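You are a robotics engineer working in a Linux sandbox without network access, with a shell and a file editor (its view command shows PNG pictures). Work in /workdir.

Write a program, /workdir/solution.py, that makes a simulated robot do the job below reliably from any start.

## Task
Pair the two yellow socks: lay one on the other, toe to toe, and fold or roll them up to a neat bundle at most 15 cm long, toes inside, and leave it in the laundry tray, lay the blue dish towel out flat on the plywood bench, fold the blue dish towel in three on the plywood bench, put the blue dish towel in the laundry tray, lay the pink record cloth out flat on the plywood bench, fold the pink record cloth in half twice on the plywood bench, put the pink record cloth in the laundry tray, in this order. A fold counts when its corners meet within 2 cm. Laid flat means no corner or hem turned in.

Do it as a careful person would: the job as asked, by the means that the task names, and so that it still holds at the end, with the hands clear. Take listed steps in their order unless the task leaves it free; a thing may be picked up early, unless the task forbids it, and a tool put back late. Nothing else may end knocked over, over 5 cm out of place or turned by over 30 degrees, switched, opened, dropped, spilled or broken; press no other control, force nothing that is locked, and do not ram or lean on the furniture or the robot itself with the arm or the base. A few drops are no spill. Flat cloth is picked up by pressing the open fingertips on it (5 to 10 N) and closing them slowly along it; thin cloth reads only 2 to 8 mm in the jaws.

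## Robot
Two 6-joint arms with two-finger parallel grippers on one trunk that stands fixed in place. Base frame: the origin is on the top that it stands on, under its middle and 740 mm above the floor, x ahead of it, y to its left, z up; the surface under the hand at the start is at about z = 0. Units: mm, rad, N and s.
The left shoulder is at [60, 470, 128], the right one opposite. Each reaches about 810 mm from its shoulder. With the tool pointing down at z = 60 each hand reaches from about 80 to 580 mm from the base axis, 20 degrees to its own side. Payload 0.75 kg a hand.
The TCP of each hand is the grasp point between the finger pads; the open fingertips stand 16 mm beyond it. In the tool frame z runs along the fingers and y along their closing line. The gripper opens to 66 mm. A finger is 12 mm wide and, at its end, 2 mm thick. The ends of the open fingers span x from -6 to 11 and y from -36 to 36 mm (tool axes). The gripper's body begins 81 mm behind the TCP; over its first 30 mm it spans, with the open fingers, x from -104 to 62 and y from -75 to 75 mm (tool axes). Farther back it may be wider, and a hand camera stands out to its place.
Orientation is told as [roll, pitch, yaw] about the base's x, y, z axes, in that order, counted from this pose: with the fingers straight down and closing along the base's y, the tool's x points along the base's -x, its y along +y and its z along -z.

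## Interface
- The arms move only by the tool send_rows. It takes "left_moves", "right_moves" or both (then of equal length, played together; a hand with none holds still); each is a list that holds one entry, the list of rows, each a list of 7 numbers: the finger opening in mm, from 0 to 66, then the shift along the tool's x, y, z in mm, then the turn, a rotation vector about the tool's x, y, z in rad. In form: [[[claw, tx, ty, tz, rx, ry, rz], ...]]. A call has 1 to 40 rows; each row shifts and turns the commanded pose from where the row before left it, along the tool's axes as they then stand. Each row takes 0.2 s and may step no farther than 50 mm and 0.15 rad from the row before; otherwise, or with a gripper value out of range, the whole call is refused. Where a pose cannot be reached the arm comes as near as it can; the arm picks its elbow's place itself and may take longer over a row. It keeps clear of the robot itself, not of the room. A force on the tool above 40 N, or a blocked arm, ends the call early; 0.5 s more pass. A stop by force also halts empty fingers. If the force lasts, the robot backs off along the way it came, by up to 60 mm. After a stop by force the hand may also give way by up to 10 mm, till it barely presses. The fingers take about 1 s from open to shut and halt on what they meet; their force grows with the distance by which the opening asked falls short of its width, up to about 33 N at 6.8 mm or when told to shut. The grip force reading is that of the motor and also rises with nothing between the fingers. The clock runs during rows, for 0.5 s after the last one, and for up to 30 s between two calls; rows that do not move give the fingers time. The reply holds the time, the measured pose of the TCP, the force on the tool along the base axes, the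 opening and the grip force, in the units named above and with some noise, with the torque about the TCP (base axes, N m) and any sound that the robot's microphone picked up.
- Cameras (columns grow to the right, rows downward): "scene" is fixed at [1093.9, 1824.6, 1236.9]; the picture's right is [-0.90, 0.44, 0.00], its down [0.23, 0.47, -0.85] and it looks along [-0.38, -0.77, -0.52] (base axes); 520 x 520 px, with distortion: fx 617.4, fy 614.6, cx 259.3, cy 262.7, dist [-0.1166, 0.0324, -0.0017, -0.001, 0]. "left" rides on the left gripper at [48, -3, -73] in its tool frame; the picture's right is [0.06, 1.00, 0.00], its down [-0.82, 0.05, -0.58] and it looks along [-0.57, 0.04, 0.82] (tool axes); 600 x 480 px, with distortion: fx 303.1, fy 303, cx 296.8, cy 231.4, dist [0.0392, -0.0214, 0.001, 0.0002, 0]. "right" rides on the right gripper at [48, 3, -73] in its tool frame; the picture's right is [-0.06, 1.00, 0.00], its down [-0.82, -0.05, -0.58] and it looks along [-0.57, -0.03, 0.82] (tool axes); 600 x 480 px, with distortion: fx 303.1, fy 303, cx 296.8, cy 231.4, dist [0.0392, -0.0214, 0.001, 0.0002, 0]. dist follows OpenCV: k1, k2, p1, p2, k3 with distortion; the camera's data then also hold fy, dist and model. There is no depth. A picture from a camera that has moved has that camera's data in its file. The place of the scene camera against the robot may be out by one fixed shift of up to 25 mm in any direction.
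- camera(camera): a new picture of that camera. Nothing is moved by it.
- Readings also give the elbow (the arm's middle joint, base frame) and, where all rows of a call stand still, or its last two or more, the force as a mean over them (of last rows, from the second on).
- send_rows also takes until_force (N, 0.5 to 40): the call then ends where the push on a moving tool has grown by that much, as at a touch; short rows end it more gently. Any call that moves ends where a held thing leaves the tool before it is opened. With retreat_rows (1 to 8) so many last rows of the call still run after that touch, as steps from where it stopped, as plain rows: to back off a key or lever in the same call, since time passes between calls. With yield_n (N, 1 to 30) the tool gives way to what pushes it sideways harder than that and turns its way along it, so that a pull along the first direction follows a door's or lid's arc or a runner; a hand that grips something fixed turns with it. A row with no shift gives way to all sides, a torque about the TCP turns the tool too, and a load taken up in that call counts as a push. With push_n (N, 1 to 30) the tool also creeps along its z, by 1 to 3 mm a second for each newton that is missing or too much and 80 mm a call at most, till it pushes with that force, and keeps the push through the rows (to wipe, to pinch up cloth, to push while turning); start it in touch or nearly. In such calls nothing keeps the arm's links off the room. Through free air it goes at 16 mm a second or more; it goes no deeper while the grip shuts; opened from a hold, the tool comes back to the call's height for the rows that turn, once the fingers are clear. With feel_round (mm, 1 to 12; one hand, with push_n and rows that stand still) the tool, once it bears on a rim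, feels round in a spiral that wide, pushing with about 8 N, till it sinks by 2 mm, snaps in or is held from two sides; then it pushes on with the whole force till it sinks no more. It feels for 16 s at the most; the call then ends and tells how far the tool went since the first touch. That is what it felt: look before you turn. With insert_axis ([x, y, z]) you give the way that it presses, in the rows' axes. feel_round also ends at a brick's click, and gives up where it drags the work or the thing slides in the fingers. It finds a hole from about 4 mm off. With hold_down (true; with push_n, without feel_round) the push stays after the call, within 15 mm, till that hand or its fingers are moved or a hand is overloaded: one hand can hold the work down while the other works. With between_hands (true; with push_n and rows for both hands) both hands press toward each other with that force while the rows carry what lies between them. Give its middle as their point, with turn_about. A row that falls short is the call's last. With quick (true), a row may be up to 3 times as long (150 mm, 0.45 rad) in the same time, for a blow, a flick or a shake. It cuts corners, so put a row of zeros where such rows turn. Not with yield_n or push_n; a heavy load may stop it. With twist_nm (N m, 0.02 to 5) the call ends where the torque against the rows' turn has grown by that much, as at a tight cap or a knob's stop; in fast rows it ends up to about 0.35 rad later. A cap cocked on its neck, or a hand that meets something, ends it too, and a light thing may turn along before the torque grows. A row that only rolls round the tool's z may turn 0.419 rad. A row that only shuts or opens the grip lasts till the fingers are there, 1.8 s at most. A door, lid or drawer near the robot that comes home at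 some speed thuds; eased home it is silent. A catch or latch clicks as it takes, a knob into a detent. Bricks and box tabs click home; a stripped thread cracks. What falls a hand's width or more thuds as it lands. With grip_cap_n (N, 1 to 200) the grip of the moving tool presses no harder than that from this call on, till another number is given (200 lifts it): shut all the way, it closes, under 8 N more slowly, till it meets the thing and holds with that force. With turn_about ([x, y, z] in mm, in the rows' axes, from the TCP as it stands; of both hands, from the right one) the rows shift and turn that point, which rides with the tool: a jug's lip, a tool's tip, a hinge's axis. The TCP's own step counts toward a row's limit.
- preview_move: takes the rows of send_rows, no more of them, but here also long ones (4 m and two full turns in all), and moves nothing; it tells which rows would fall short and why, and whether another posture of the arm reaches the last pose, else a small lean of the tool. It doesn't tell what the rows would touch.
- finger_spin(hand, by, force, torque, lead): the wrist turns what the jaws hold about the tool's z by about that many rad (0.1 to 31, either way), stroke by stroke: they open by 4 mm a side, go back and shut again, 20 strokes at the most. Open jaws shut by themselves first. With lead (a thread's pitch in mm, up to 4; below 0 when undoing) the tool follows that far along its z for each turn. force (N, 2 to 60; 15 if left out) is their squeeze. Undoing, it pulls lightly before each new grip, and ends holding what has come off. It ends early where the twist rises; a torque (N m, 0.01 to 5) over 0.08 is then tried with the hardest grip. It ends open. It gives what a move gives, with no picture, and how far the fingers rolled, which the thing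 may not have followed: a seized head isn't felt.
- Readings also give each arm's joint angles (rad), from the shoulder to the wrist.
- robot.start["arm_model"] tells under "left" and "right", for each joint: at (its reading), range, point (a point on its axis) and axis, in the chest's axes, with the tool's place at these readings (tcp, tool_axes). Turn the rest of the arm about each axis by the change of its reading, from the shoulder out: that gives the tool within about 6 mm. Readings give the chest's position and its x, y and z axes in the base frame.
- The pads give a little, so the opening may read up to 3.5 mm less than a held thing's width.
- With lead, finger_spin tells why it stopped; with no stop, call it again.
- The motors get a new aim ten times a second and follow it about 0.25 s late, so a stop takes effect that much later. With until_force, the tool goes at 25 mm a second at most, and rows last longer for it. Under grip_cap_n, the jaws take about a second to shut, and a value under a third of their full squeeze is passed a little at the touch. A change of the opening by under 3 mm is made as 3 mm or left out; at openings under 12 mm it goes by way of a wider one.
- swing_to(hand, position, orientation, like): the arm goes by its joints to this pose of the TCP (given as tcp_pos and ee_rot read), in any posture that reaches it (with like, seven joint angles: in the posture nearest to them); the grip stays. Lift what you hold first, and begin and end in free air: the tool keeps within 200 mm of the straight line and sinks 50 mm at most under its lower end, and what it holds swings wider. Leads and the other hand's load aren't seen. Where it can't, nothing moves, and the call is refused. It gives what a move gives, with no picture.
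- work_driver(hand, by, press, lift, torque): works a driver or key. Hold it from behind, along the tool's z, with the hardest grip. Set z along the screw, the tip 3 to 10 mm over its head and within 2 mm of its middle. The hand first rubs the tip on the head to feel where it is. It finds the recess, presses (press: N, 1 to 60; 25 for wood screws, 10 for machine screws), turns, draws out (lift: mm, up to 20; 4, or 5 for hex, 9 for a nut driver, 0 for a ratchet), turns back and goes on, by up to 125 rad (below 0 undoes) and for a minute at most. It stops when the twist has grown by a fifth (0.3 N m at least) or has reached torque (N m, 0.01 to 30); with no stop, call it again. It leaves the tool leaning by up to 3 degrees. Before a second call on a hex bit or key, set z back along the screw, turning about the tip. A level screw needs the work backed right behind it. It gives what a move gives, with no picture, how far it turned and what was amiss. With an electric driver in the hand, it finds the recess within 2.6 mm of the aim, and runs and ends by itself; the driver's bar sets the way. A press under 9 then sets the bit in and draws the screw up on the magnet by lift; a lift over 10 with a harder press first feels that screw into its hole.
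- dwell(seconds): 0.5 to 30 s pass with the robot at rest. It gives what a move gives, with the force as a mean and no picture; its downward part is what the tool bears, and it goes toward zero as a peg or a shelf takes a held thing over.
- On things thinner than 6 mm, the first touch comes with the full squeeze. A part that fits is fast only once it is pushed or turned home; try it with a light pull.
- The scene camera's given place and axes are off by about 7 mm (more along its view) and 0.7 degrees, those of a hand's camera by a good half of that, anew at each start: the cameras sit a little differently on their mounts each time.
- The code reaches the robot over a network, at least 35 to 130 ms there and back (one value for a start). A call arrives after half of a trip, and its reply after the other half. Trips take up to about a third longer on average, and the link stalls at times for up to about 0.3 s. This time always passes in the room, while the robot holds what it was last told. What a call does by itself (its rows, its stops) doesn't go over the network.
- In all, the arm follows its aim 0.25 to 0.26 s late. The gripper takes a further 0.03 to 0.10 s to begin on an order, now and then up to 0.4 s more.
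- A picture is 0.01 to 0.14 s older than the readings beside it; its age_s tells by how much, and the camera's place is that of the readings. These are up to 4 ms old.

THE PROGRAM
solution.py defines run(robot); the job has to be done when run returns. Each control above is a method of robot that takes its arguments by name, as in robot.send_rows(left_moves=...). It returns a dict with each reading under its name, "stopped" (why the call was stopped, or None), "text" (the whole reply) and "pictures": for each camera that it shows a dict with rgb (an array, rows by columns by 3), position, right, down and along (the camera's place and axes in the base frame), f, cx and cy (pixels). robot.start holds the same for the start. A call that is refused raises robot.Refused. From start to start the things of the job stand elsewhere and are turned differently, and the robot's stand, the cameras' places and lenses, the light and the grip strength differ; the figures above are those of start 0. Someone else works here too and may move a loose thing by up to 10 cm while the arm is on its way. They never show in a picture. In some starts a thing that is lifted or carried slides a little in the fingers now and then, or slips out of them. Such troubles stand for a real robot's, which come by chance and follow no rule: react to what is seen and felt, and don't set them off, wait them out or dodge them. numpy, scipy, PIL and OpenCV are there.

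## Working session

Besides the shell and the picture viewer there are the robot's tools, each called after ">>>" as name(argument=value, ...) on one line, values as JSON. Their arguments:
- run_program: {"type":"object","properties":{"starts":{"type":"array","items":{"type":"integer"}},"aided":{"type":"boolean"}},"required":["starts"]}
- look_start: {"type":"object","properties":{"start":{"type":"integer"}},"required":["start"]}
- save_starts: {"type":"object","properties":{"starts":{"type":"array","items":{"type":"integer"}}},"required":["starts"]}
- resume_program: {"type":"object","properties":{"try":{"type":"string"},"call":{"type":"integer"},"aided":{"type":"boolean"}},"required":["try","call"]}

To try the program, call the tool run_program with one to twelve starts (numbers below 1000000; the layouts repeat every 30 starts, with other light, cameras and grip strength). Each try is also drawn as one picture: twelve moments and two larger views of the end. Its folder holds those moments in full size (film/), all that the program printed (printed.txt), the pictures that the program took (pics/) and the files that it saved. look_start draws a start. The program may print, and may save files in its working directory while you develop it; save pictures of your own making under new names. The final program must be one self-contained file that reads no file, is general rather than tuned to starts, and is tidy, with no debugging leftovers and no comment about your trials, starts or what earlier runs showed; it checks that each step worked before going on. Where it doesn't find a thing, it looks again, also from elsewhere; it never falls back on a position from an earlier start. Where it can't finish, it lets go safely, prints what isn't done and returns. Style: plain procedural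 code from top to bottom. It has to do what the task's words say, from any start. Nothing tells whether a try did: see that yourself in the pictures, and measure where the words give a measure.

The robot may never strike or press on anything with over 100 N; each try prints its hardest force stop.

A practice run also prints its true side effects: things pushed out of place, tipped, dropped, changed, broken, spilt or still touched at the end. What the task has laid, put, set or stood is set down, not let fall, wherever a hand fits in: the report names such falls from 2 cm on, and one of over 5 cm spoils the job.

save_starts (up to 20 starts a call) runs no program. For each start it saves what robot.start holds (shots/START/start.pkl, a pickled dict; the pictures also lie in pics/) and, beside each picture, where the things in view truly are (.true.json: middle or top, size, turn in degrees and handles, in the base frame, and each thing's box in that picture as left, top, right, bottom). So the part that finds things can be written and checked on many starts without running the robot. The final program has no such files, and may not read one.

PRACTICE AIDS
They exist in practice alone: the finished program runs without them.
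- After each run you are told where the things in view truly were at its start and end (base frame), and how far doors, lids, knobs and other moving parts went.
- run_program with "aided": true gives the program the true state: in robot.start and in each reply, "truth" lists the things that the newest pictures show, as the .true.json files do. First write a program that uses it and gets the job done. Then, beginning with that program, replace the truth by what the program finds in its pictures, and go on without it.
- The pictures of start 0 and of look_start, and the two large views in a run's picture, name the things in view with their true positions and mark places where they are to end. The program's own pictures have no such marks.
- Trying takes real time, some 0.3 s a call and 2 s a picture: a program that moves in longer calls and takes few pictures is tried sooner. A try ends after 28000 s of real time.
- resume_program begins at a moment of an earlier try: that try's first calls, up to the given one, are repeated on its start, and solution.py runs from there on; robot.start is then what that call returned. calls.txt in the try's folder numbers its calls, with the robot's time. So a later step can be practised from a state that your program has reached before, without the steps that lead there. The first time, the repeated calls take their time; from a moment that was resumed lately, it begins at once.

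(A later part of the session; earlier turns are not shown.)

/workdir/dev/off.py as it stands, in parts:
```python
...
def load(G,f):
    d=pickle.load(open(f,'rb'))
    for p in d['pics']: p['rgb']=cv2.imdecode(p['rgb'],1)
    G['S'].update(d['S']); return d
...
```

```bash
cd /workdir; for f in z_dev x_common x5 r1 r2 r3 build off mos pk t2 t4 dry; do echo "#### $f"; cat dev/$f.py; done; cat dev/res.sh; ls runs | tail -70 | tr '\n' ' '
```

```text
#### z_dev

import time, pickle
np.set_printoptions(precision=2, suppress=True, linewidth=200)
D = dict(n=0, t=time.time(), f=open('log.txt', 'w'), pics=[], truth={})
def log(*a):
    print(*a, file=D['f'], flush=True)
KNOWN=('time_s','left_','right_','chest','left joints','right joints')
def trace_move(hands, sent, n):
    r = S['last']; D['n'] += 1
    log(f"[{D['n']}] rows={n} t={r['time_s']} real={time.time()-D['t']:.0f} {r['stopped'] or ''}", *[l for l in r['text'].split('\n') if not l.startswith(KNOWN)],
        *[f"| {h[0]} {where(h)[:3].round(0)} {where(h)[3:]} lag{(read_pose(h)[0]-sent[h][0]).round(0)} Fz={r[h+'_contact_force'][2]} op={r[h+'_opening']}/{r[h+'_gripper_force']}" for h in hands])
    keep_truth(r)
    if r['time_s'] > D.get('cap', 1e9): raise SystemError('time cap')
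def keep_truth(r):
    for t in r.get('truth') or []:
        D['truth'].setdefault(t['name'], [])
    seen = {}
    for t in r.get('truth') or []: seen.setdefault(t['name'], []).append(t)
    D['truth'].update(seen)
def trace_snap(hand, r):
    D['n'] += 1; keep_truth(r); log(f"[{D['n']}] cam {hand}")
def truth(name, k=0):
    return [v for n, v in D['truth'].items() if name in n][0][k]
def tlog(name):
    for n, v in D['truth'].items():
        if name in n:
            for t in v: log('    TRUE', n, 'c', t['centre'], 'own', t['own_corners'], 'open', t['lies_open'], 'top', t['top_z'])
def keep(tag, pics):
    D['pics'].append(1)
    with open(f"v{len(D['pics']):03d}_{tag}.pkl", 'wb') as f:
        pickle.dump(dict(pics=[dict({k: v for k, v in p.items() if isinstance(k, str)}, rgb=cv2.imencode('.png', p['rgb'])[1]) for p in pics], truth=dict(D['truth']), n=D['n'], n0=D.get('n0', 0),
                     S={k: v for k, v in S.items() if k not in ('robot', 'last', 'free')}), f)
#### x_common

import traceback
TUNE = dict(stilt=0.05, peek=1, sweep=1, wipe=0, tilt=0, open=26, heel=100, bench=0)
def run(robot):
    try: main(robot)
    except Exception: log(traceback.format_exc()); print('crashed, see log')
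def setup(robot):
    begin(robot); keep_truth(robot.start)
    pics = survey(); calibrate(pics); learn_wood(pics); keep('survey', pics); find_tray(pics)
    return REF.get(round(float(robot.start['pictures']['scene']['position'][0]), 1), 0), pics
def corners(name): return np.array(truth(name)['own_corners'])
def xy(t): return vec(*t[:2])
def state(h): return f"{S['last'][h+'_opening']}/{S['last'][h+'_gripper_force']}"
def note(tag, name):
    log('RES', tag, 'view', len(D['pics']), 't', S['last']['time_s'], *[f"{np.array(t['own_corners']).astype(int).tolist()} open {t['lies_open']} top {t['top_z']}" for n, v in D['truth'].items() if name in n for t in v])
def judge(tag, shape):
    box = box_of(shape, vec(1, 0)); c = box.reshape(4, 2)
    off = [(xy(p) - min(c, key=lambda q: norm(q - xy(p)))).round(0).astype(int).tolist() for p in corners(shape['colour'])]
    note(f"{tag} sides {np.array(sides_of(box)).round(0).tolist()} box {c.round(0).tolist()} off {off}", shape['colour'])
def dump(h, p, goal, z=50):
    T = stance(h, p, bearing(h, p)); travel({h: raised(T, 110)}); pinch({h: T}, {h: vec(0, 0)}, 60, 40)
    carry({h: pose(p, 260, S['aim'][h][3]), 'speed': 400}, {h: pose(goal, 300, 0), 'speed': 400}, {h: pose(goal, z, 0), 'speed': 300}); let_go([h], opening=60)
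def restore(robot, n0):
    import base64
    old, D['truth'] = pickle.loads(base64.b64decode(STATE)); D['n0'] = n0
    S.clear(); S.update(old); S.update(robot=robot, last=robot.start)
    f = np.full((480, 600), 255, np.uint8)
    for o in FINGER_OUTLINES: cv2.fillPoly(f, [np.array(o)], 0)
    S['free'] = dict(left=f, right=f)
def peek(tag, hands=HANDS):
    for h in hands if TUNE['peek'] else ():
        D['k'] = D.get('k', 0) + 1
        im = np.ascontiguousarray(snap(h)['rgb'][60:330, 130:460, ::-1])
        cv2.putText(im, f"{tag} {h[0]} {state(h)} z{where(h)[2]:.0f}", (3, 14), 0, 0.5, (0, 0, 255), 1); cv2.imwrite(f"p{D['k']:03d}.png", im)
#### x5
def clear_socks():
    for t in list(D['truth']['yellow sock']):
        p = (xy(t['neck']) + xy(t['own_corners'][1])) / 2 if t['lies_open'] > 0.9 else xy(t['centre']); dump('left', p, in_tray(85, 90))
def main(robot):
    s, pics = setup(robot); k = s // 3 % 4; D['cap'] = 340
    TUNE.update([dict(), dict(wipe=25, bench=1), dict(sweep=0, open=50, heel=70), dict(wipe=30, tilt=0.4, bench=1)][k]); log('RES', s, TUNE)
    if s % 3 != 1: push_aside(find('pink', pics, 12.0)[0])
    if s % 3 == 2: return pair_socks(pics)
    clear_socks()
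    if s % 3 == 0:
        shape = flatten(TOWEL, find('blue', pics, 8.0)[0])
        shape = folded(TOWEL, vec(-1, 0), 2 / 3, shape=shape); shape = folded(TOWEL, vec(1, 0), 0.99, shape=shape)
        find_tray(tray_pictures()); put_in_tray(shape, -80, True)
        judge('in tray', find('blue', look_at(in_tray(-80, 0)), 9.0)[0])
    else:
        shape = flatten(RECORD_CLOTH, find('pink', pics, 8.0)[0])
        shape = folded(RECORD_CLOTH, vec(-1, 0), 1, shape=shape); shape = folded(RECORD_CLOTH, vec(0, -1), 1, ['left'], shape)
        find_tray(tray_pictures()); put_in_tray(shape, 80, k % 2)
        judge('in tray', find('pink', look_at(in_tray(80, -80)), 9.0)[0])
#### r1
def trial(cloth, shape, depth, opening, far, release):
    box = box_of(shape, vec(-1 if far else 1, 0)); grips = {}
    for hand in HANDS:
        edges = box[:, np.argmax(SIDE[hand] * box[0, :, 1])]; inward = unit(edges[1] - edges[0])
        grips[hand] = edges[0] + INSET * unit(box[0].mean(0) - edges[0]) + depth * inward, inward
    if not take(shape, grips, opening, turn=0): return
    peek('pinch', ['left'])
    gap = norm((S['aim']['left'] - S['aim']['right'])[:2]) + 3; hang = cloth['length'] - depth; run = vec(min(hang + 35, 390), 0)
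    places = {h: pose((150 + run[0], 10 + SIDE[h] * gap / 2), 5, -SIDE[h] * np.pi / 2, (0, -SIDE[h] * lean_for(gap))) for h in HANDS}
    def stage(share, z): return {h: raised(shifted(p, (share - 1) * run), p[2] + z) for h, p in places.items()}
    carry(*hoist(stage(0, hang + 35)), {'rows': 2}); peek('hang', ['left'])
    carry(stage(0.24, 0.93 * hang), stage(0.57, 0.6 * hang), stage(1 - 35 / norm(run), min(48, 0.4 * hang)), stage(1 - 10 / norm(run), 18)); set_down(places)
    peek('down', ['left'])
    release()
def step(dx=0, dz=0, op=None, speed=100):
    leg = {h: S['aim'][h] + vec(dx, 0, dz, 0, 0, 0) for h in HANDS}
    if op is not None: leg['grip'] = {h: op for h in HANDS}
    move({**leg, 'speed': speed}); peek(f'{dx},{dz},{op}', ['left'])
def main(robot):
    restore(robot, 0)
    for k, (depth, opening, far, release) in enumerate([
            (35, 52, 0, lambda: (step(op=26), step(30), step(0, 60))),
            (20, 36, 0, lambda: (step(op=26), step(30), step(0, 60))),
            (35, 52, 0, lambda: (step(op=8), step(25, 15), step(25, 45))),
            (20, 36, 1, lambda: (step(op=26), step(0, 20), step(0, 40)))]):
        shape = find('blue', overview(10))[0]; note(f'before {k}', 'blue')
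        trial(TOWEL, shape, depth, opening, far, release)
    find('blue', overview(10)); note('end', 'blue')
#### r2
def relay(cloth, shape, far=0, depth=35, opening=52):
    box = box_of(shape, vec(-1 if far else 1, 0)); grips = {}
    for hand in HANDS:
        edges = box[:, np.argmax(SIDE[hand] * box[0, :, 1])]; inward = unit(edges[1] - edges[0])
        grips[hand] = edges[0] + INSET * unit(box[0].mean(0) - edges[0]) + depth * inward, inward
    if not take(shape, grips, opening, facing=facing_for(grips, 0)): return
    gap = norm((S['aim']['left'] - S['aim']['right'])[:2]) + 3; hang = cloth['length'] - depth; run = vec(min(hang + 35, 390), 0)
    places = {h: pose((150 + run[0], 10 + SIDE[h] * gap / 2), 5, -SIDE[h] * np.pi / 2, (0, -SIDE[h] * lean_for(gap))) for h in HANDS}
    spread(places, run, hang)
    after(vec(1, 0))
def after(way, hands=HANDS):
    peek('let go', ['left'])
    stroke({h: raised(shifted(S['aim'][h], -15 * way + vec(0, -SIDE[h] * 6)), 0) for h in hands}, {h: way for h in hands})
def main(robot):
    restore(robot, 0); D['cap'] = 300
    shape = find('blue', overview(10))[0]
    relay(TOWEL, shape)
    shape = find('blue', overview(10))[0]; note('laid', 'blue'); lies_flat(TOWEL, shape)
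    fold(shape, vec(-1, 0), 2 / 3); after(vec(-1, 0))
    shape = find('blue', overview(10), 4.0)[0]; judge('fold 1', shape)
    fold(shape, vec(1, 0), 0.99); after(vec(1, 0))
    shape = find('blue', overview(10), 5.0)[0]; judge('fold 2', shape)
    put_in_tray(shape, -80, True)
    judge('in tray', find('blue', look_at(in_tray(-80, 0)), 9.0)[0])
#### r3
def shot(tag, z=10.0):
    s = find('yellow', overview(), z)[0]; note(f"{tag} {np.round(cv2.minAreaRect(s['line'].astype(np.float32))[1])}", 'sock'); return s
def main(robot):
    restore(robot, 0); D['cap'] = 200; toe = 'right'; TUNE['peek'] = 2
    second, base = sorted(find_socks(sock_pictures()), key=lambda s: s['centre'][0])
    goals = ends_of(base); bend, bulge = bend_of(base, goals)
    move_sock(second, goals, bulge, 12)
    shot('paired')
    stroke({h: raised(shifted(stance(h, goals[h][0] + 55 * goals[h][1], angle_of(goals[h][1]) + np.pi / 2), 0), 5) for h in HANDS}, {h: -goals[h][1] for h in HANDS})
    pair = shot('stroked'); ends = ends_of(pair)
    grip = ends[toe][0] + 46 * ends[toe][1], ends[toe][1]
    leg = unit(ends[other(toe)][0] - bend)
    if take(pair, {toe: grip}, 64, top=15, tilt=0.07):
        yaw = S['aim'][toe][3] + wrap(angle_of(leg) - angle_of(grip[1]))
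        flip({toe: raised(stance(toe, ends[other(toe)][0] - (46 + 40) * leg, yaw, facing=yaw), 20)}, 0, 40)
    strip = shot('foot folded', 14.0)
    grip, behind = end_grip(strip, -leg, 46)
    if take(strip, {'left': grip}, 64, top=25, tilt=0.07):
        flip({'left': raised(shifted(S['aim']['left'], (behind - 46 - 5) * grip[1]), 30)}, 0, 40)
    shot('bundle', 25.0)
#### build
import sys,pickle,numpy as np,glob,os,json,base64
parts=[a for a in sys.argv[1:] if '=' not in a]
opt=dict(a.split('=') for a in sys.argv[1:] if '=' in a)
src=''.join(open(f'/workdir/dev/{p}.py').read() for p in parts)
src+='\nREF='+open('/workdir/dev/ref.json').read()+'\n'
if 'state' in opt:
    run,v=opt['state'].split(':'); f=sorted(glob.glob(f'/workdir/runs/{run}/v*.pkl'))[int(v)-1 if int(v)>0 else int(v)]
    d=pickle.load(open(f,'rb')); src+='STATE='+repr(base64.b64encode(pickle.dumps((d['S'],d['truth']))))+'\n'; print('resume at call',d['n']+d.get('n0',0))
open('/workdir/solution.py','w').write(src)
#### off
"""offline helpers: load the parts and saved pictures"""
import pickle,glob,cv2,numpy as np,os
def parts(*names):
    G={'trace_move':lambda*a:0,'trace_snap':lambda*a:0,'log':print,'show':lambda*a,**k:0}
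    for n in names: exec(compile(open(f'/workdir/dev/{n}.py').read(),n,'exec'),G)
    return G
def load(G,f):
    d=pickle.load(open(f,'rb'))
    for p in d['pics']: p['rgb']=cv2.imdecode(p['rgb'],1)
    G['S'].update(d['S']); return d
def tile(ims,k,name='/workdir/pics/v.png',rgb=True):
    h=max(i.shape[0] for i in ims); w=max(i.shape[1] for i in ims); a=[]
    for i in ims:
        c=np.zeros((h,w,3),np.uint8); c[:i.shape[0],:i.shape[1]]=i if i.ndim==3 else i[...,None]; a.append(c)
    while len(a)%k: a.append(a[0]*0)
    im=np.vstack([np.hstack(a[i:i+k]) for i in range(0,len(a),k)]); cv2.imwrite(name,im[...,::-1] if rgb else im)
def mosaic(G,pics,z=2.):
    t=0;w=0
    for p in pics:
        rgb,wt=G['warped'](p,z); t=t+rgb*wt[...,None]; w=w+wt
    return np.ascontiguousarray(np.clip(t/(w[...,None]+1e-12),0,255).astype(np.uint8))
def px(G,p,k=1): 
    q=((np.asarray(p)[...,:2]-G['ORIGIN'])/G['CELL']+0.5)*k-0.5; return np.round(q[...,::-1]).astype(np.int32)
def free(G):
    f=np.full((480,600),255,np.uint8)
    for o in G['FINGER_OUTLINES']: cv2.fillPoly(f,[np.array(o)],0)
    G['S']['free']=dict(left=f,right=f)
#### mos
"""mos.py RUN_DIR name lo hi [scale] [step]: top-view mosaics of the saved looks with the true corners"""
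import sys,glob; sys.path.insert(0,'/workdir/dev')
from off import *
G=parts('a_arm','b_cam','d_see'); free(G)
def one(f,name,k,box):
    d=load(G,f); m=mosaic(G,d['pics']); m=np.clip(255*(m/255.)**0.75,0,255).astype(np.uint8)
    m=cv2.resize(m,None,fx=k,fy=k,interpolation=cv2.INTER_CUBIC)
    for n,v in d['truth'].items():
        if name in n:
            for t in v:
                for i,c in enumerate(t.get('own_corners',[])):
                    cv2.circle(m,tuple(px(G,c,k).tolist()),3,(255,0,0),1); cv2.putText(m,str(i),tuple((px(G,c,k)+[4,-3]).tolist()),0,0.4,(255,0,0),1)
    a,b=px(G,box[:2],k),px(G,box[2:],k); m=np.ascontiguousarray(m[a[1]:b[1],a[0]:b[0]])
    cv2.putText(m,f.split('/')[-2][4:]+' '+f.split('/')[-1][:4],(3,14),0,0.5,(0,255,0),1); return m
if __name__=='__main__':
    name=sys.argv[1]; k=float(sys.argv[2]); box=[60,-330,700,330]; ims=[]
    for a in sys.argv[3:]:
        if a.startswith('box='): box=[float(v) for v in a[4:].split(',')]; continue
        run,sel=a.split(':'); fs=sorted(glob.glob(f'/workdir/runs/{run}/v*.pkl'))
        idx=[]
        for s in sel.split(','):
            if '-' in s[1:]: lo,hi=s.split('-'); idx+=list(range(int(lo),min(int(hi),len(fs))+1))
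            else: idx.append(int(s) if int(s)>0 else len(fs)+1+int(s))
        ims+=[one(fs[i-1],name,k,box) for i in idx]
    tile(ims,min(len(ims),max(1,1900//ims[0].shape[1])))
#### pk
import sys,glob; sys.path.insert(0,'/workdir/dev')
from off import *
fs=sorted(glob.glob(f'/workdir/runs/{sys.argv[1]}/p[0-9]*.png')); k=int(sys.argv[2])
if len(sys.argv)>3: fs=eval('fs['+sys.argv[3]+']')
s=min(1,1900/330/k)
tile([cv2.resize(cv2.imread(f),None,fx=s,fy=s,interpolation=cv2.INTER_AREA) for f in fs],k,rgb=False)
#### t2
"""t2.py colour RUN:sel ...: draws the hold that would be chosen"""
import sys; sys.path.insert(0,'/workdir/dev')
from off import *
np.set_printoptions(precision=1,suppress=True)
G=parts('a_arm','b_cam','d_see','c_hand','e_cloth','f_sock'); free(G); G['keep']=lambda*a:0; G['log']=lambda*a:0
col=sys.argv[1]; cloth=G['TOWEL' if col=='blue' else 'RECORD_CLOTH']; ims=[]
for a in sys.argv[2:]:
    run,sel=a.split(':'); fs=sorted(glob.glob(f'/workdir/runs/{run}/v*.pkl'))
    for i in sel.split(','):
        if int(i)>len(fs): continue
        d=load(G,fs[int(i)-1]); m=mosaic(G,d['pics']); x=G['patches'](d['pics'],col)[0]
        cv2.polylines(m,[px(G,x['line'])],True,(255,255,255),1)
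        for c in G['corners_of'](x): cv2.putText(m,f"{c['flaw']:.1f}",px(G,c['at']).tolist(),0,0.35,(0,0,0),1)
        h=G['best_hold'](cloth,x,[])
        if h:
            for k,(at,n) in h[0].items(): cv2.line(m,px(G,at).tolist(),px(G,at-35*n).tolist(),(0,255,0) if k=='left' else (255,0,0),2)
        m=np.ascontiguousarray(m[60:360,130:440]); cv2.putText(m,f"{run[4:]} {i} {x['area']/cloth['width']/cloth['length']:.2f} {min([o[0] for o in G['holds_on'](cloth,x)],default=0):.1f} {G['lies_flat'](cloth,x)}",(3,14),0,0.45,(0,255,0),1); ims.append(m)
tile(ims,6)
#### t4
import sys; sys.path.insert(0,'/workdir/dev')
from off import *
np.set_printoptions(precision=1,suppress=True)
G=parts('a_arm','b_cam','d_see','c_hand','e_cloth'); free(G); ims=[]
for a in sys.argv[1:]:
    run,sel=a.split(':'); fs=sorted(glob.glob(f'/workdir/runs/{run}/v*.pkl'))
    for grp in sel.split(','):
        pics=[]
        for i in grp.split('+'): d=load(G,fs[int(i)-1]); pics+=d['pics']
        m=mosaic(G,pics,35.)
        for x in G['patches'](pics,'white',35.,20000): cv2.polylines(m,[px(G,x['line'])],True,(255,0,0),1)
        ims.append(cv2.resize(np.ascontiguousarray(m[90:410,380:650]),None,fx=1.4,fy=1.4))
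tile(ims,5)
#### dry
"""dry run against a kinematic stand-in with a still, painted bench, to catch crashes"""
import sys,pickle,json,os,numpy as np,runpy,cv2
from scipy.spatial.transform import Rotation as Rot
s=sys.argv[1]; st=pickle.load(open(f'/workdir/shots/{s}/start.pkl','rb'))
st['truth']=json.load(open(f'/workdir/shots/{s}/pics/000_scene.true.json'))['things']
os.makedirs('/tmp/dry',exist_ok=True); os.chdir('/tmp/dry')
g=runpy.run_path('/workdir/solution.py'); G=g['run'].__globals__
R0=np.diag([-1.,1,-1])
bench=np.zeros((900,1400,3),np.uint8); bench[:]=(190,160,115)
def paint(pts,c): cv2.fillPoly(bench,[np.int32([(y+700,x) for x,y in pts])],c)
paint([(280,280),(630,280),(630,600),(280,600)],(225,225,225))
for a in sys.argv[2:]:
    if a=='blue': paint([(160,-130),(560,-130),(560,145),(160,145)],(60,100,160)); paint([(250,-200),(330,-200),(330,-380),(250,-380)],(175,95,115))
    if a=='pink': paint([(190,-65),(440,-65),(440,185),(190,185)],(175,95,115))
    if a=='heap': paint([(520,-180),(620,-240),(600,-400),(550,-447),(500,-330)],(60,100,160)); paint([(250,-200),(330,-170),(350,-380),(250,-380)],(175,95,115))
    if a=='sock':
        paint([(250,-200),(330,-200),(330,-380),(250,-380)],(175,95,115))
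        cv2.polylines(bench,[np.int32([(y+700,x) for x,y in [(420,-165),(330,-51),(400,120)]])],False,(200,160,50),75)
        cv2.polylines(bench,[np.int32([(y+700,x) for x,y in [(170,-30),(180,230)]])],False,(200,160,50),65)
def frames(r,h): return np.array(r[h+'_tcp_pos'],float),Rot.from_euler('xyz',r[h+'_ee_rot']).as_matrix()@R0
class Robot:
    Refused=RuntimeError
    def __init__(s): s.start=st; s.r=dict(st,text='')
    def send_rows(s,**k):
        r=dict(s.r)
        for h in ('left','right'):
            for row in k.get(h+'_moves',[[]])[0]:
                m=3 if k.get('quick') else 1
                assert np.linalg.norm(row[1:4])<=50*m and np.linalg.norm(row[4:])<=0.15*m and 0<=row[0]<=66,row
                p,R=frames(r,h); p=p+R@row[1:4]; R=R@Rot.from_rotvec(row[4:]).as_matrix()
                r[h+'_tcp_pos']=p; r[h+'_ee_rot']=Rot.from_matrix(R@R0).as_euler('xyz'); q=G['inverse'](h,p,R); q[[0,3,5]]*=-G['SIDE'][h]
                r[h+'_joint angles']=np.insert(q,2,0); r[h+'_opening']=max(row[0],2); r[h+'_contact_force']=[0,0,10]; r[h+'_gripper_force']=20*(row[0]==0)
        r['time_s']=round(r['time_s']+0.55+0.2*len(k.get('left_moves',k.get('right_moves'))[0]),1); s.r=r; return r
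    def camera(s,camera):
        if camera=='scene': return st
        c=dict(st['pictures'][camera]); p0,R_0=frames(st,camera); p,R=frames(s.r,camera); M=R@R_0.T
        c['position']=p+M@(np.array(c['position'])-p0)
        for k in ('right','down','along'): c[k]=M@c[k]
        u,v=np.meshgrid(np.arange(600.),np.arange(480.)); d=((u-c['cx'])/c['f'])[...,None]*c['right']+((v-c['cy'])/c['f'])[...,None]*c['down']+c['along']
        P=c['position']+d*(c['position'][2]/np.maximum(-d[...,2:],1e-3)); c['dist']=[0]*5
        c['rgb']=cv2.remap(bench,np.float32(P[...,1]+700),np.float32(P[...,0]),1)
        return dict(pictures={camera:c},truth=st['truth'])
def cal(p):
    f=np.full((480,600),255,np.uint8)
    for o in G['FINGER_OUTLINES']: cv2.fillPoly(f,[np.array(o)],0)
    G['S']['free']=dict(left=f,right=f)
G['calibrate']=cal; G['keep']=lambda*a:0
def lw(p): G['S']['wood']={h:np.log(np.array([192,117])/162) for h in ('left','right')}
G['learn_wood']=lw
g['run'](Robot())
#!/bin/bash
# res.sh NAME BOX SCALE COLS : shows the newest run
cd /workdir; date; d=${5:-$(ls -t runs | head -1)}; echo $d; grep RES runs/$d/log.txt | cut -c1-330; tail -3 runs/$d/log.txt | cut -c1-200
python3 dev/pk.py $d ${4:-6} 2>/dev/null && cp pics/v.png pics/w.png
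python3 dev/mos.py "$1" $3 box=$2 $d:$(grep -o "view [0-9]*" runs/$d/log.txt | cut -d' ' -f2 | uniq | paste -sd,)
python3 - <<P
import cv2,numpy as np,glob
a=cv2.imread('pics/v.png')
if glob.glob('runs/$d/p[0-9]*.png'):
    b=cv2.imread('pics/w.png'); w=max(a.shape[1],b.shape[1])
    cv2.imwrite('pics/v.png',np.vstack([np.pad(i,((0,0),(0,w-i.shape[1]),(0,0))) for i in (b,a)]))
P
003_start0 004_start0 005_start0 006_start1 006_start10 006_start3 006_start5 006_start7 006_start9 007_start1 007_start10 007_start3 007_start5 007_start7 007_start9 008_start1 008_start10 008_start3 008_start5 008_start7 008_start9 009_start0 009_start1 009_start10 009_start11 009_start12 009_start13 009_start14 009_start2 009_start3 009_start4 009_start5 009_start9 010_start0 010_start1 010_start10 010_start11 010_start2 010_start3 010_start4 010_start5 010_start6 010_start7 010_start8 010_start9 011_start0 012_start1 013_start0 013_start1 013_start10 013_start11 013_start2 013_start3 013_start4 013_start5 013_start6 013_start7 013_start8 013_start9 014_start0 015_start0 016_start2 
```

View /workdir/start0/pics/000_scene.png

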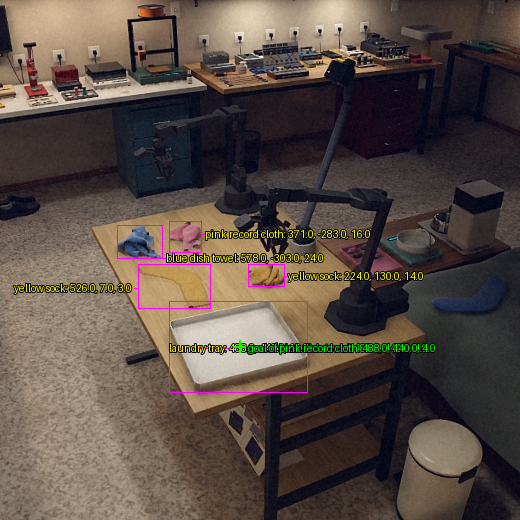

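```bash
cd /workdir; python3 - <<'P'
import json
d=json.load(open('shots/0/pics/000_scene.true.json'))
for t in d['things']: print(json.dumps(t)[:700])
print([k for k in d])
P
ls runs/013_start2 | head -50 | tr '\n' ' '; cat runs/016_start2/printed.txt | head; grep RES runs/016_start2/log.txt | cut -c1-260
```

```text
{"name": "wash tray", "top": [488.0, 440.0, 4.0], "size": [314.0, 344.0], "yaw": 85.0}
{"name": "yellow sock", "centre": [526.0, 7.0, 3.0], "corners": [[474.0, 195.0, 3.0], [572.0, -154.0, 1.0], [628.0, -145.0, 6.0], [548.0, 182.0, 6.0]], "top_z": 11.0, "own_corners": [[625.0, -149.0, 7.0], [449.0, -27.0, 2.0], [474.0, 195.0, 3.0], [548.0, 182.0, 6.0]], "lies_open": 1.0, "neck": [546.0, -15.0, 3.0], "box": [138, 264, 210, 308]}
{"name": "yellow sock", "centre": [224.0, 130.0, 14.0], "corners": [[173.0, 165.0, 11.0], [185.0, 77.0, 8.0], [270.0, 73.0, 3.0], [292.0, 151.0, 2.0]], "top_z": 43.0, "own_corners": [[176.0, 158.0, 8.0], [275.0, 104.0, 1.0], [292.0, 151.0, 2.0], [279.0, 89.0, 13.0]], "lies_open": 0.37, "neck": [192.0, 120.0, 22.0], "box": [248, 264, 284, 286]}
{"name": "blue dish towel", "centre": [578.0, -303.0, 24.0], "corners": [[531.0, -438.0, 14.0], [550.0, -447.0, 1.0], [622.0, -230.0, 2.0], [518.0, -180.0, 1.0]], "top_z": 71.0, "own_corners": [[550.0, -447.0, 1.0], [510.0, -336.0, 1.0], [518.0, -180.0, 1.0], [544.0, -315.0, 45.0]], "lies_open": 0.21, "box": [117, 225, 162, 258]}
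{"name": "plywood bench", "top": [310.0, 50.0, 0.0], "size": [1190.0, 790.0], "yaw": 90.0}
{"name": "pink record cloth", "centre": [371.0, -283.0, 16.0], "corners": [[325.0, -346.0, 11.0], [416.0, -369.0, 1.0], [433.0, -193.0, 1.0], [364.0, -179.0, 17.0]], "top_z": 55.0, "own_corners": [[416.0, -369.0, 1.0], [390.0, -295.0, 1.0], [405.0, -178.0, 1.0], [388.0, -298.0, 36.0]], "lies_open": 0.28, "box": [169, 221, 201, 252]}
{"name": "laundry tray", "centre": [488.0, 440.0, 18.0], "size": [320.0, 350.0, 35.0], "yaw": 85.0, "tilt": 0, "foot_top_z": [0.0, 35.0], "box": [169, 301, 307, 392]}
['time_s', 'things']
calls.txt film film.png log.txt pics printed.txt solution.py v001_survey.pkl v002_find.pkl v003_look.pkl v004_find.pkl v005_look.pkl v006_look.pkl v007_look.pkl v008_find.pkl v009_look.pkl v010_look.pkl v011_look.pkl v012_look.pkl v013_find.pkl v014_look.pkl v015_look.pkl v016_look.pkl v017_find.pkl v018_look.pkl v019_look.pkl v020_find.pkl v021_look.pkl v022_look.pkl v023_look.pkl v024_look.pkl v025_look.pkl v026_find.pkl v027_look.pkl v028_look.pkl v029_look.pkl v030_find.pkl RES pinch 58 dt=3.0 {'left': 'err=[-0.  2.] z=2 F=16.6 -> 3.5/6.2 off=[0. 4.]', 'right': 'err=[ 1. -0.] z=3 F=11.5 -> 3.5/9.4 off=[ 0. -6.]'}
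RES paired [337. 132.] view 7 t 85.1 [[331, -186, 12], [457, -45, 2], [346, 147, 2], [298, 109, 10]] open 0.99 top 19.0 [[342, -178, 21], [431, -31, 5], [342, 125, 36], [320, 77, 12]] open 0.8 top 37.0
RES stroked [147. 339.] view 9 t 98.2 [[324, -191, 9], [456, -46, 1], [345, 147, 2], [290, 105, 8]] open 1.0 top 14.0 [[332, -198, 18], [431, -33, 5], [332, 143, 14], [316, 80, 14]] open 0.84 top 26.0
RES pinch 64 dt=3.2 {'right': 'err=[-0. -3.] z=3 F=21.0 -> 3.8/33.4 off=[-1. -4.]'}
RES flip {'right': array([ 2., -1.,  4.])}
RES foot folded [ 89. 214.] view 12 t 113.9 [[353, 66, 31], [453, -45, 4], [346, 148, 2], [290, 107, 8]] open 0.59 top 38.0 [[352, 97, 24], [428, -30, 5], [333, 145, 13], [316, 82, 14]] open 0.49 top 31.0
RES pinch 64 dt=3.2 {'left': 'err=[ 2. -1.] z=3 F=12.0 -> 3.2/32.8 off=[-1.  5.]'}
RES flip {'left': array([1., 1., 5.])}
RES bundle [ 92. 131.] view 15 t 128.8 [[370, 10, 20], [452, -44, 3], [395, 24, 59], [374, 10, 54]] open 0.4 top 66.0 [[390, 4, 24], [427, -29, 5], [414, -9, 36], [356, -11, 30]] open 0.32 top 44.0
```

```bash
cd /workdir; python3 - <<'P'
import json,numpy as np
for s in range(30):
    d=json.load(open(f'shots/{s}/pics/000_scene.true.json'))['things']
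    o=[]
    for n in ('blue','pink'):
        t=[t for t in d if n in t['name']][0]; c=np.array(t['corners']+t['own_corners'])
        o.append(f"{n} c{np.int32(t['centre'][:2])} x{int(c[:,0].min())}..{int(c[:,0].max())} ymax{int(c[:,1].max())}")
    so=sorted([t for t in d if 'sock' in t['name']],key=lambda t:-t['lies_open'])
    o.append('toe%s heel%s cuff%s'%(np.int32(so[0]['own_corners'][0][:2]),np.int32(so[0]['own_corners'][1][:2]),np.int32(np.mean(so[0]['own_corners'][2:],0)[:2])))
    o.append('heap%s'%np.int32(so[1]['centre'][:2]))
    print(s,*o)
P
for s in 2 5 8 11; do grep "RES second\|RES paired\|RES base" runs/013_start$s/log.txt | sed 's/{.*}//' | cut -c1-250; done
```

```text
0 blue c[ 578 -303] x510..622 ymax-180 pink c[ 371 -283] x325..433 ymax-178 toe[ 625 -149] heel[449 -27] cuff[511 188] heap[224 130]
1 blue c[ 578 -303] x510..622 ymax-180 pink c[ 273 -266] x231..336 ymax-155 toe[ 381 -108] heel[232  45] cuff[337 244] heap[182 188]
2 blue c[ 578 -303] x510..622 ymax-180 pink c[ 297 -268] x261..346 ymax-150 toe[ 477 -115] heel[652  10] cuff[584 224] heap[216 204]
3 blue c[ 578 -303] x510..622 ymax-180 pink c[ 342 -282] x294..399 ymax-165 toe[475 176] heel[652  54] cuff[ 587 -161] heap[196 193]
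4 blue c[ 578 -303] x510..622 ymax-180 pink c[ 335 -289] x263..418 ymax-147 toe[ 501 -158] heel[657  -9] cuff[558 193] heap[182 181]
5 blue c[ 528 -303] x460..572 ymax-180 pink c[ 261 -319] x220..316 ymax-203 toe[427 178] heel[602  54] cuff[ 535 -161] heap[117 182]
6 blue c[ 578 -303] x510..622 ymax-180 pink c[ 339 -301] x227..437 ymax-188 toe[635 196] heel[452  85] cuff[ 501 -134] heap[158 211]
7 blue c[ 578 -303] x510..622 ymax-180 pink c[ 358 -278] x320..420 ymax-170 toe[610 216] heel[445  77] cuff[ 529 -131] heap[211 156]
8 blue c[ 583 -303] x510..653 ymax-191 pink c[ 355 -306] x306..434 ymax-213 toe[ 493 -112] heel[656  29] cuff[569 236] heap[221 157]
9 blue c[ 578 -303] x510..622 ymax-180 pink c[ 341 -262] x308..395 ymax-149 toe[ 404 -123] heel[235  13] cuff[316 222] heap[212 234]
10 blue c[ 583 -313] x498..654 ymax-193 pink c[ 363 -304] x311..433 ymax-197 toe[ 597 -121] heel[443  30] cuff[542 231] heap[237 147]
11 blue c[ 528 -303] x460..572 ymax-180 pink c[ 216 -293] x182..269 ymax-172 toe[343 241] heel[184  96] cuff[ 276 -109] heap[164 257]
12 blue c[ 588 -308] x493..713 ymax-198 pink c[ 371 -327] x347..425 ymax-202 toe[ 406 -118] heel[236  15] cuff[313 225] heap[190 164]
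13 blue c[ 578 -303] x510..622 ymax-180 pink c[ 357 -270] x308..412 ymax-149 toe[277 198] heel[445  62] cuff[ 363 -147] heap[205 112]
14 blue c[ 578 -303] x510..622 ymax-180 pink c[ 284 -319] x229..351 ymax-169 toe[398 209] heel[234  68] cuff[ 321 -139] heap[174 229]
15 blue c[ 576 -294] x509..659 ymax-169 pink c[ 379 -312] x347..453 ymax-203 toe[408 188] heel[236  57] cuff[ 311 -155] heap[226 124]
16 blue c[ 578 -303] x510..622 ymax-180 pink c[ 296 -242] x229..354 ymax-147 toe[ 268 -127] heel[443   0] cuff[373 213] heap[199 202]
17 blue c[ 582 -310] x494..632 ymax-189 pink c[ 364 -304] x299..441 ymax-151 toe[ 600 -140] heel[443   9] cuff[539 211] heap[197 210]
18 blue c[ 578 -303] x510..622 ymax-179 pink c[ 284 -282] x152..351 ymax-169 toe[ 632 -139] heel[450 -22] cuff[507 195] heap[196 160]
19 blue c[ 578 -303] x510..622 ymax-180 pink c[ 307 -266] x262..375 ymax-157 toe[ 638 -120] heel[452 -11] cuff[500 208] heap[206 152]
20 blue c[ 578 -303] x510..622 ymax-180 pink c[ 326 -263] x311..383 ymax-145 toe[ 627 -125] heel[449  -4] cuff[512 211] heap[189 231]
21 blue c[ 528 -303] x460..572 ymax-180 pink c[ 313 -232] x253..387 ymax-150 toe[ 377 -144] heel[191 -33] cuff[241 185] heap[121 193]
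22 blue c[ 528 -303] x460..572 ymax-180 pink c[ 315 -281] x282..374 ymax-159 toe[431 181] heel[603  53] cuff[ 531 -160] heap[140 174]
23 blue c[ 582 -306] x489..660 ymax-195 pink c[ 388 -286] x356..446 ymax-176 toe[ 501 -129] heel[657  21] cuff[558 222] heap[183 191]
24 blue c[ 578 -303] x510..622 ymax-180 pink c[ 371 -254] x309..425 ymax-131 toe[ 400 -127] heel[235  12] cuff[319 219] heap[200 207]
25 blue c[ 578 -303] x510..622 ymax-180 pink c[ 333 -305] x246..415 ymax-212 toe[ 471 -141] heel[650 -24] cuff[592 193] heap[218 205]
26 blue c[ 583 -312] x505..678 ymax-186 pink c[ 361 -293] x304..423 ymax-164 toe[284 183] heel[446  42] cuff[ 357 -163] heap[202 194]
27 blue c[ 578 -305] x502..643 ymax-172 pink c[ 342 -310] x236..442 ymax-202 toe[ 497 -109] heel[657  37] cuff[563 241] heap[168 214]
28 blue c[ 578 -303] x510..622 ymax-180 pink c[ 318 -266] x267..371 ymax-131 toe[471 193] heel[650  76] cuff[ 594 -141] heap[224 242]
29 blue c[ 578 -303] x510..622 ymax-180 pink c[ 371 -287] x325..423 ymax-168 toe[ 292 -146] heel[447   4] cuff[348 206] heap[243 137]
RES base  [608.79  33.37] [ 0.95 -0.3 ] right area 29172.0 view 5 t 27.3 [[477, -115, 6], [652, 10, 2], [621, 232, 3], [547, 217, 6]] open 1.0 top 10.0 [[177, 242, 8], [259, 167, 1], [287, 208, 2], [260, 151, 13]] open 0.38 top 43.0
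RES second chord 0 area 9160.0 26792.0 view 8 t 42.3 [[332, -184, 13], [460, -48, 3], [354, 144, 2], [312, 113, 7]] open 0.98 top 21.0 [[177, 242, 8], [259, 167, 1], [287, 208, 2], [260, 151, 13]] open 0.38 top 43.0
RES second chord 337 area 26376.0 26780.0 view 13 t 63.9 [[332, -184, 13], [460, -48, 3], [354, 144, 2], [312, 113, 7]] open 0.98 top 21.0 [[246, -56, 10], [108, 87, 1], [177, 281, 10], [228, 271, 10]] open 0.97 top 23.0
RES paired area 25724.0 goals  view 17 t 81.8 [[326, -184, 13], [454, -50, 2], [352, 146, 2], [306, 113, 9]] open 0.98 top 21.0 [[344, -175, 24], [444, -41, 10], [330, 90, 18], [372, 124, 16]] open 0.68 top 37.0
RES base  [560.29  45.09] [0.95 0.31] left area 29532.0 view 5 t 27.4 [[427, 178, 6], [602, 54, 2], [572, -168, 3], [498, -154, 6]] open 1.0 top 10.0 [[78, 221, 8], [160, 144, 1], [188, 186, 2], [160, 129, 13]] open 0.37 top 43.0
RES second chord 0 area 8968.0 24388.0 view 9 t 45.0 [[336, 165, 13], [445, 10, 2], [340, -159, 2], [302, -129, 6]] open 0.93 top 28.0 [[78, 221, 8], [160, 144, 1], [188, 186, 2], [160, 129, 13]] open 0.37 top 43.0
RES second chord 339 area 24624.0 24012.0 view 14 t 66.3 [[336, 165, 13], [445, 10, 2], [340, -159, 2], [302, -129, 6]] open 0.93 top 28.0 [[241, -62, 10], [108, 78, 1], [170, 271, 11], [218, 261, 4]] open 0.92 top 22.0
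RES second chord 343 area 22848.0 23852.0 view 20 t 90.0 [[336, 165, 13], [445, 10, 2], [340, -159, 2], [302, -129, 6]] open 0.93 top 28.0 [[169, 272, 16], [221, 89, 7], [116, -69, 7], [171, -49, 5]] open 0.85 top 24.0
RES paired area 29428.0 goals  view 24 t 108.1 [[329, 165, 13], [433, 11, 1], [331, -165, 3], [294, -142, 3]] open 0.94 top 22.0 [[335, 151, 15], [469, 17, 22], [330, -119, 15], [378, -139, 9]] open 0.7 top 29.0
RES base  [611.4  43.7] [ 0.98 -0.21] right area 29652.0 view 5 t 33.3 [[493, -112, 6], [656, 29, 2], [605, 247, 3], [533, 225, 6]] open 1.0 top 10.0 [[169, 176, 7], [277, 142, 1], [284, 192, 2], [284, 128, 13]] open 0.39 top 43.0
RES second chord 0 area 9860.0 23988.0 view 9 t 57.2 [[340, -192, 16], [446, -44, 2], [347, 146, 5], [301, 107, 9]] open 0.9 top 20.0 [[169, 176, 7], [277, 142, 1], [284, 192, 2], [284, 128, 13]] open 0.39 top 43.0
RES second chord 340 area 25148.0 24236.0 view 13 t 82.2 [[340, -192, 16], [446, -44, 2], [347, 146, 5], [301, 107, 9]] open 0.9 top 20.0 [[282, -47, 10], [136, 76, 1], [172, 267, 11], [212, 279, 7]] open 0.93 top 21.0
RES paired area 23368.0 goals  view 17 t 103.6 [[338, -194, 13], [446, -44, 2], [347, 146, 5], [300, 107, 9]] open 0.91 top 18.0 [[351, -190, 20], [394, -50, 5], [317, 92, 23], [368, 115, 9]] open 0.54 top 32.0
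RES base  [218.92  80.84] [-0.98  0.18] left area 29688.0 view 5 t 27.6 [[343, 241, 6], [184, 96, 2], [241, -121, 3], [312, -97, 6]] open 1.0 top 10.0 [[121, 291, 8], [212, 225, 1], [234, 270, 2], [214, 210, 13]] open 0.38 top 43.0
RES second chord 0 area 7612.0 27372.0 view 10 t 49.6 [[343, 236, 8], [185, 92, 1], [245, -114, 6], [291, -88, 5]] open 1.0 top 21.0 [[121, 291, 8], [212, 225, 1], [234, 270, 2], [214, 210, 13]] open 0.38 top 43.0
RES second chord 0 area 4480.0 34844.0 view 14 t 70.5 [[343, 236, 8], [185, 95, 1], [245, -114, 6], [291, -88, 5]] open 1.0 top 20.0 [[211, -63, 12], [163, 121, 1], [182, 275, 12], [227, 264, 4]] open 0.69 top 23.0
```

```bash
cd /workdir; python3 dev/mos.py sock 1.3 box=40,-260,700,340 013_start2:5,8,13,17 013_start5:5,9,14,20,24 013_start8:9,13,17 013_start11:5,10,14
```

```text
(no output)
```

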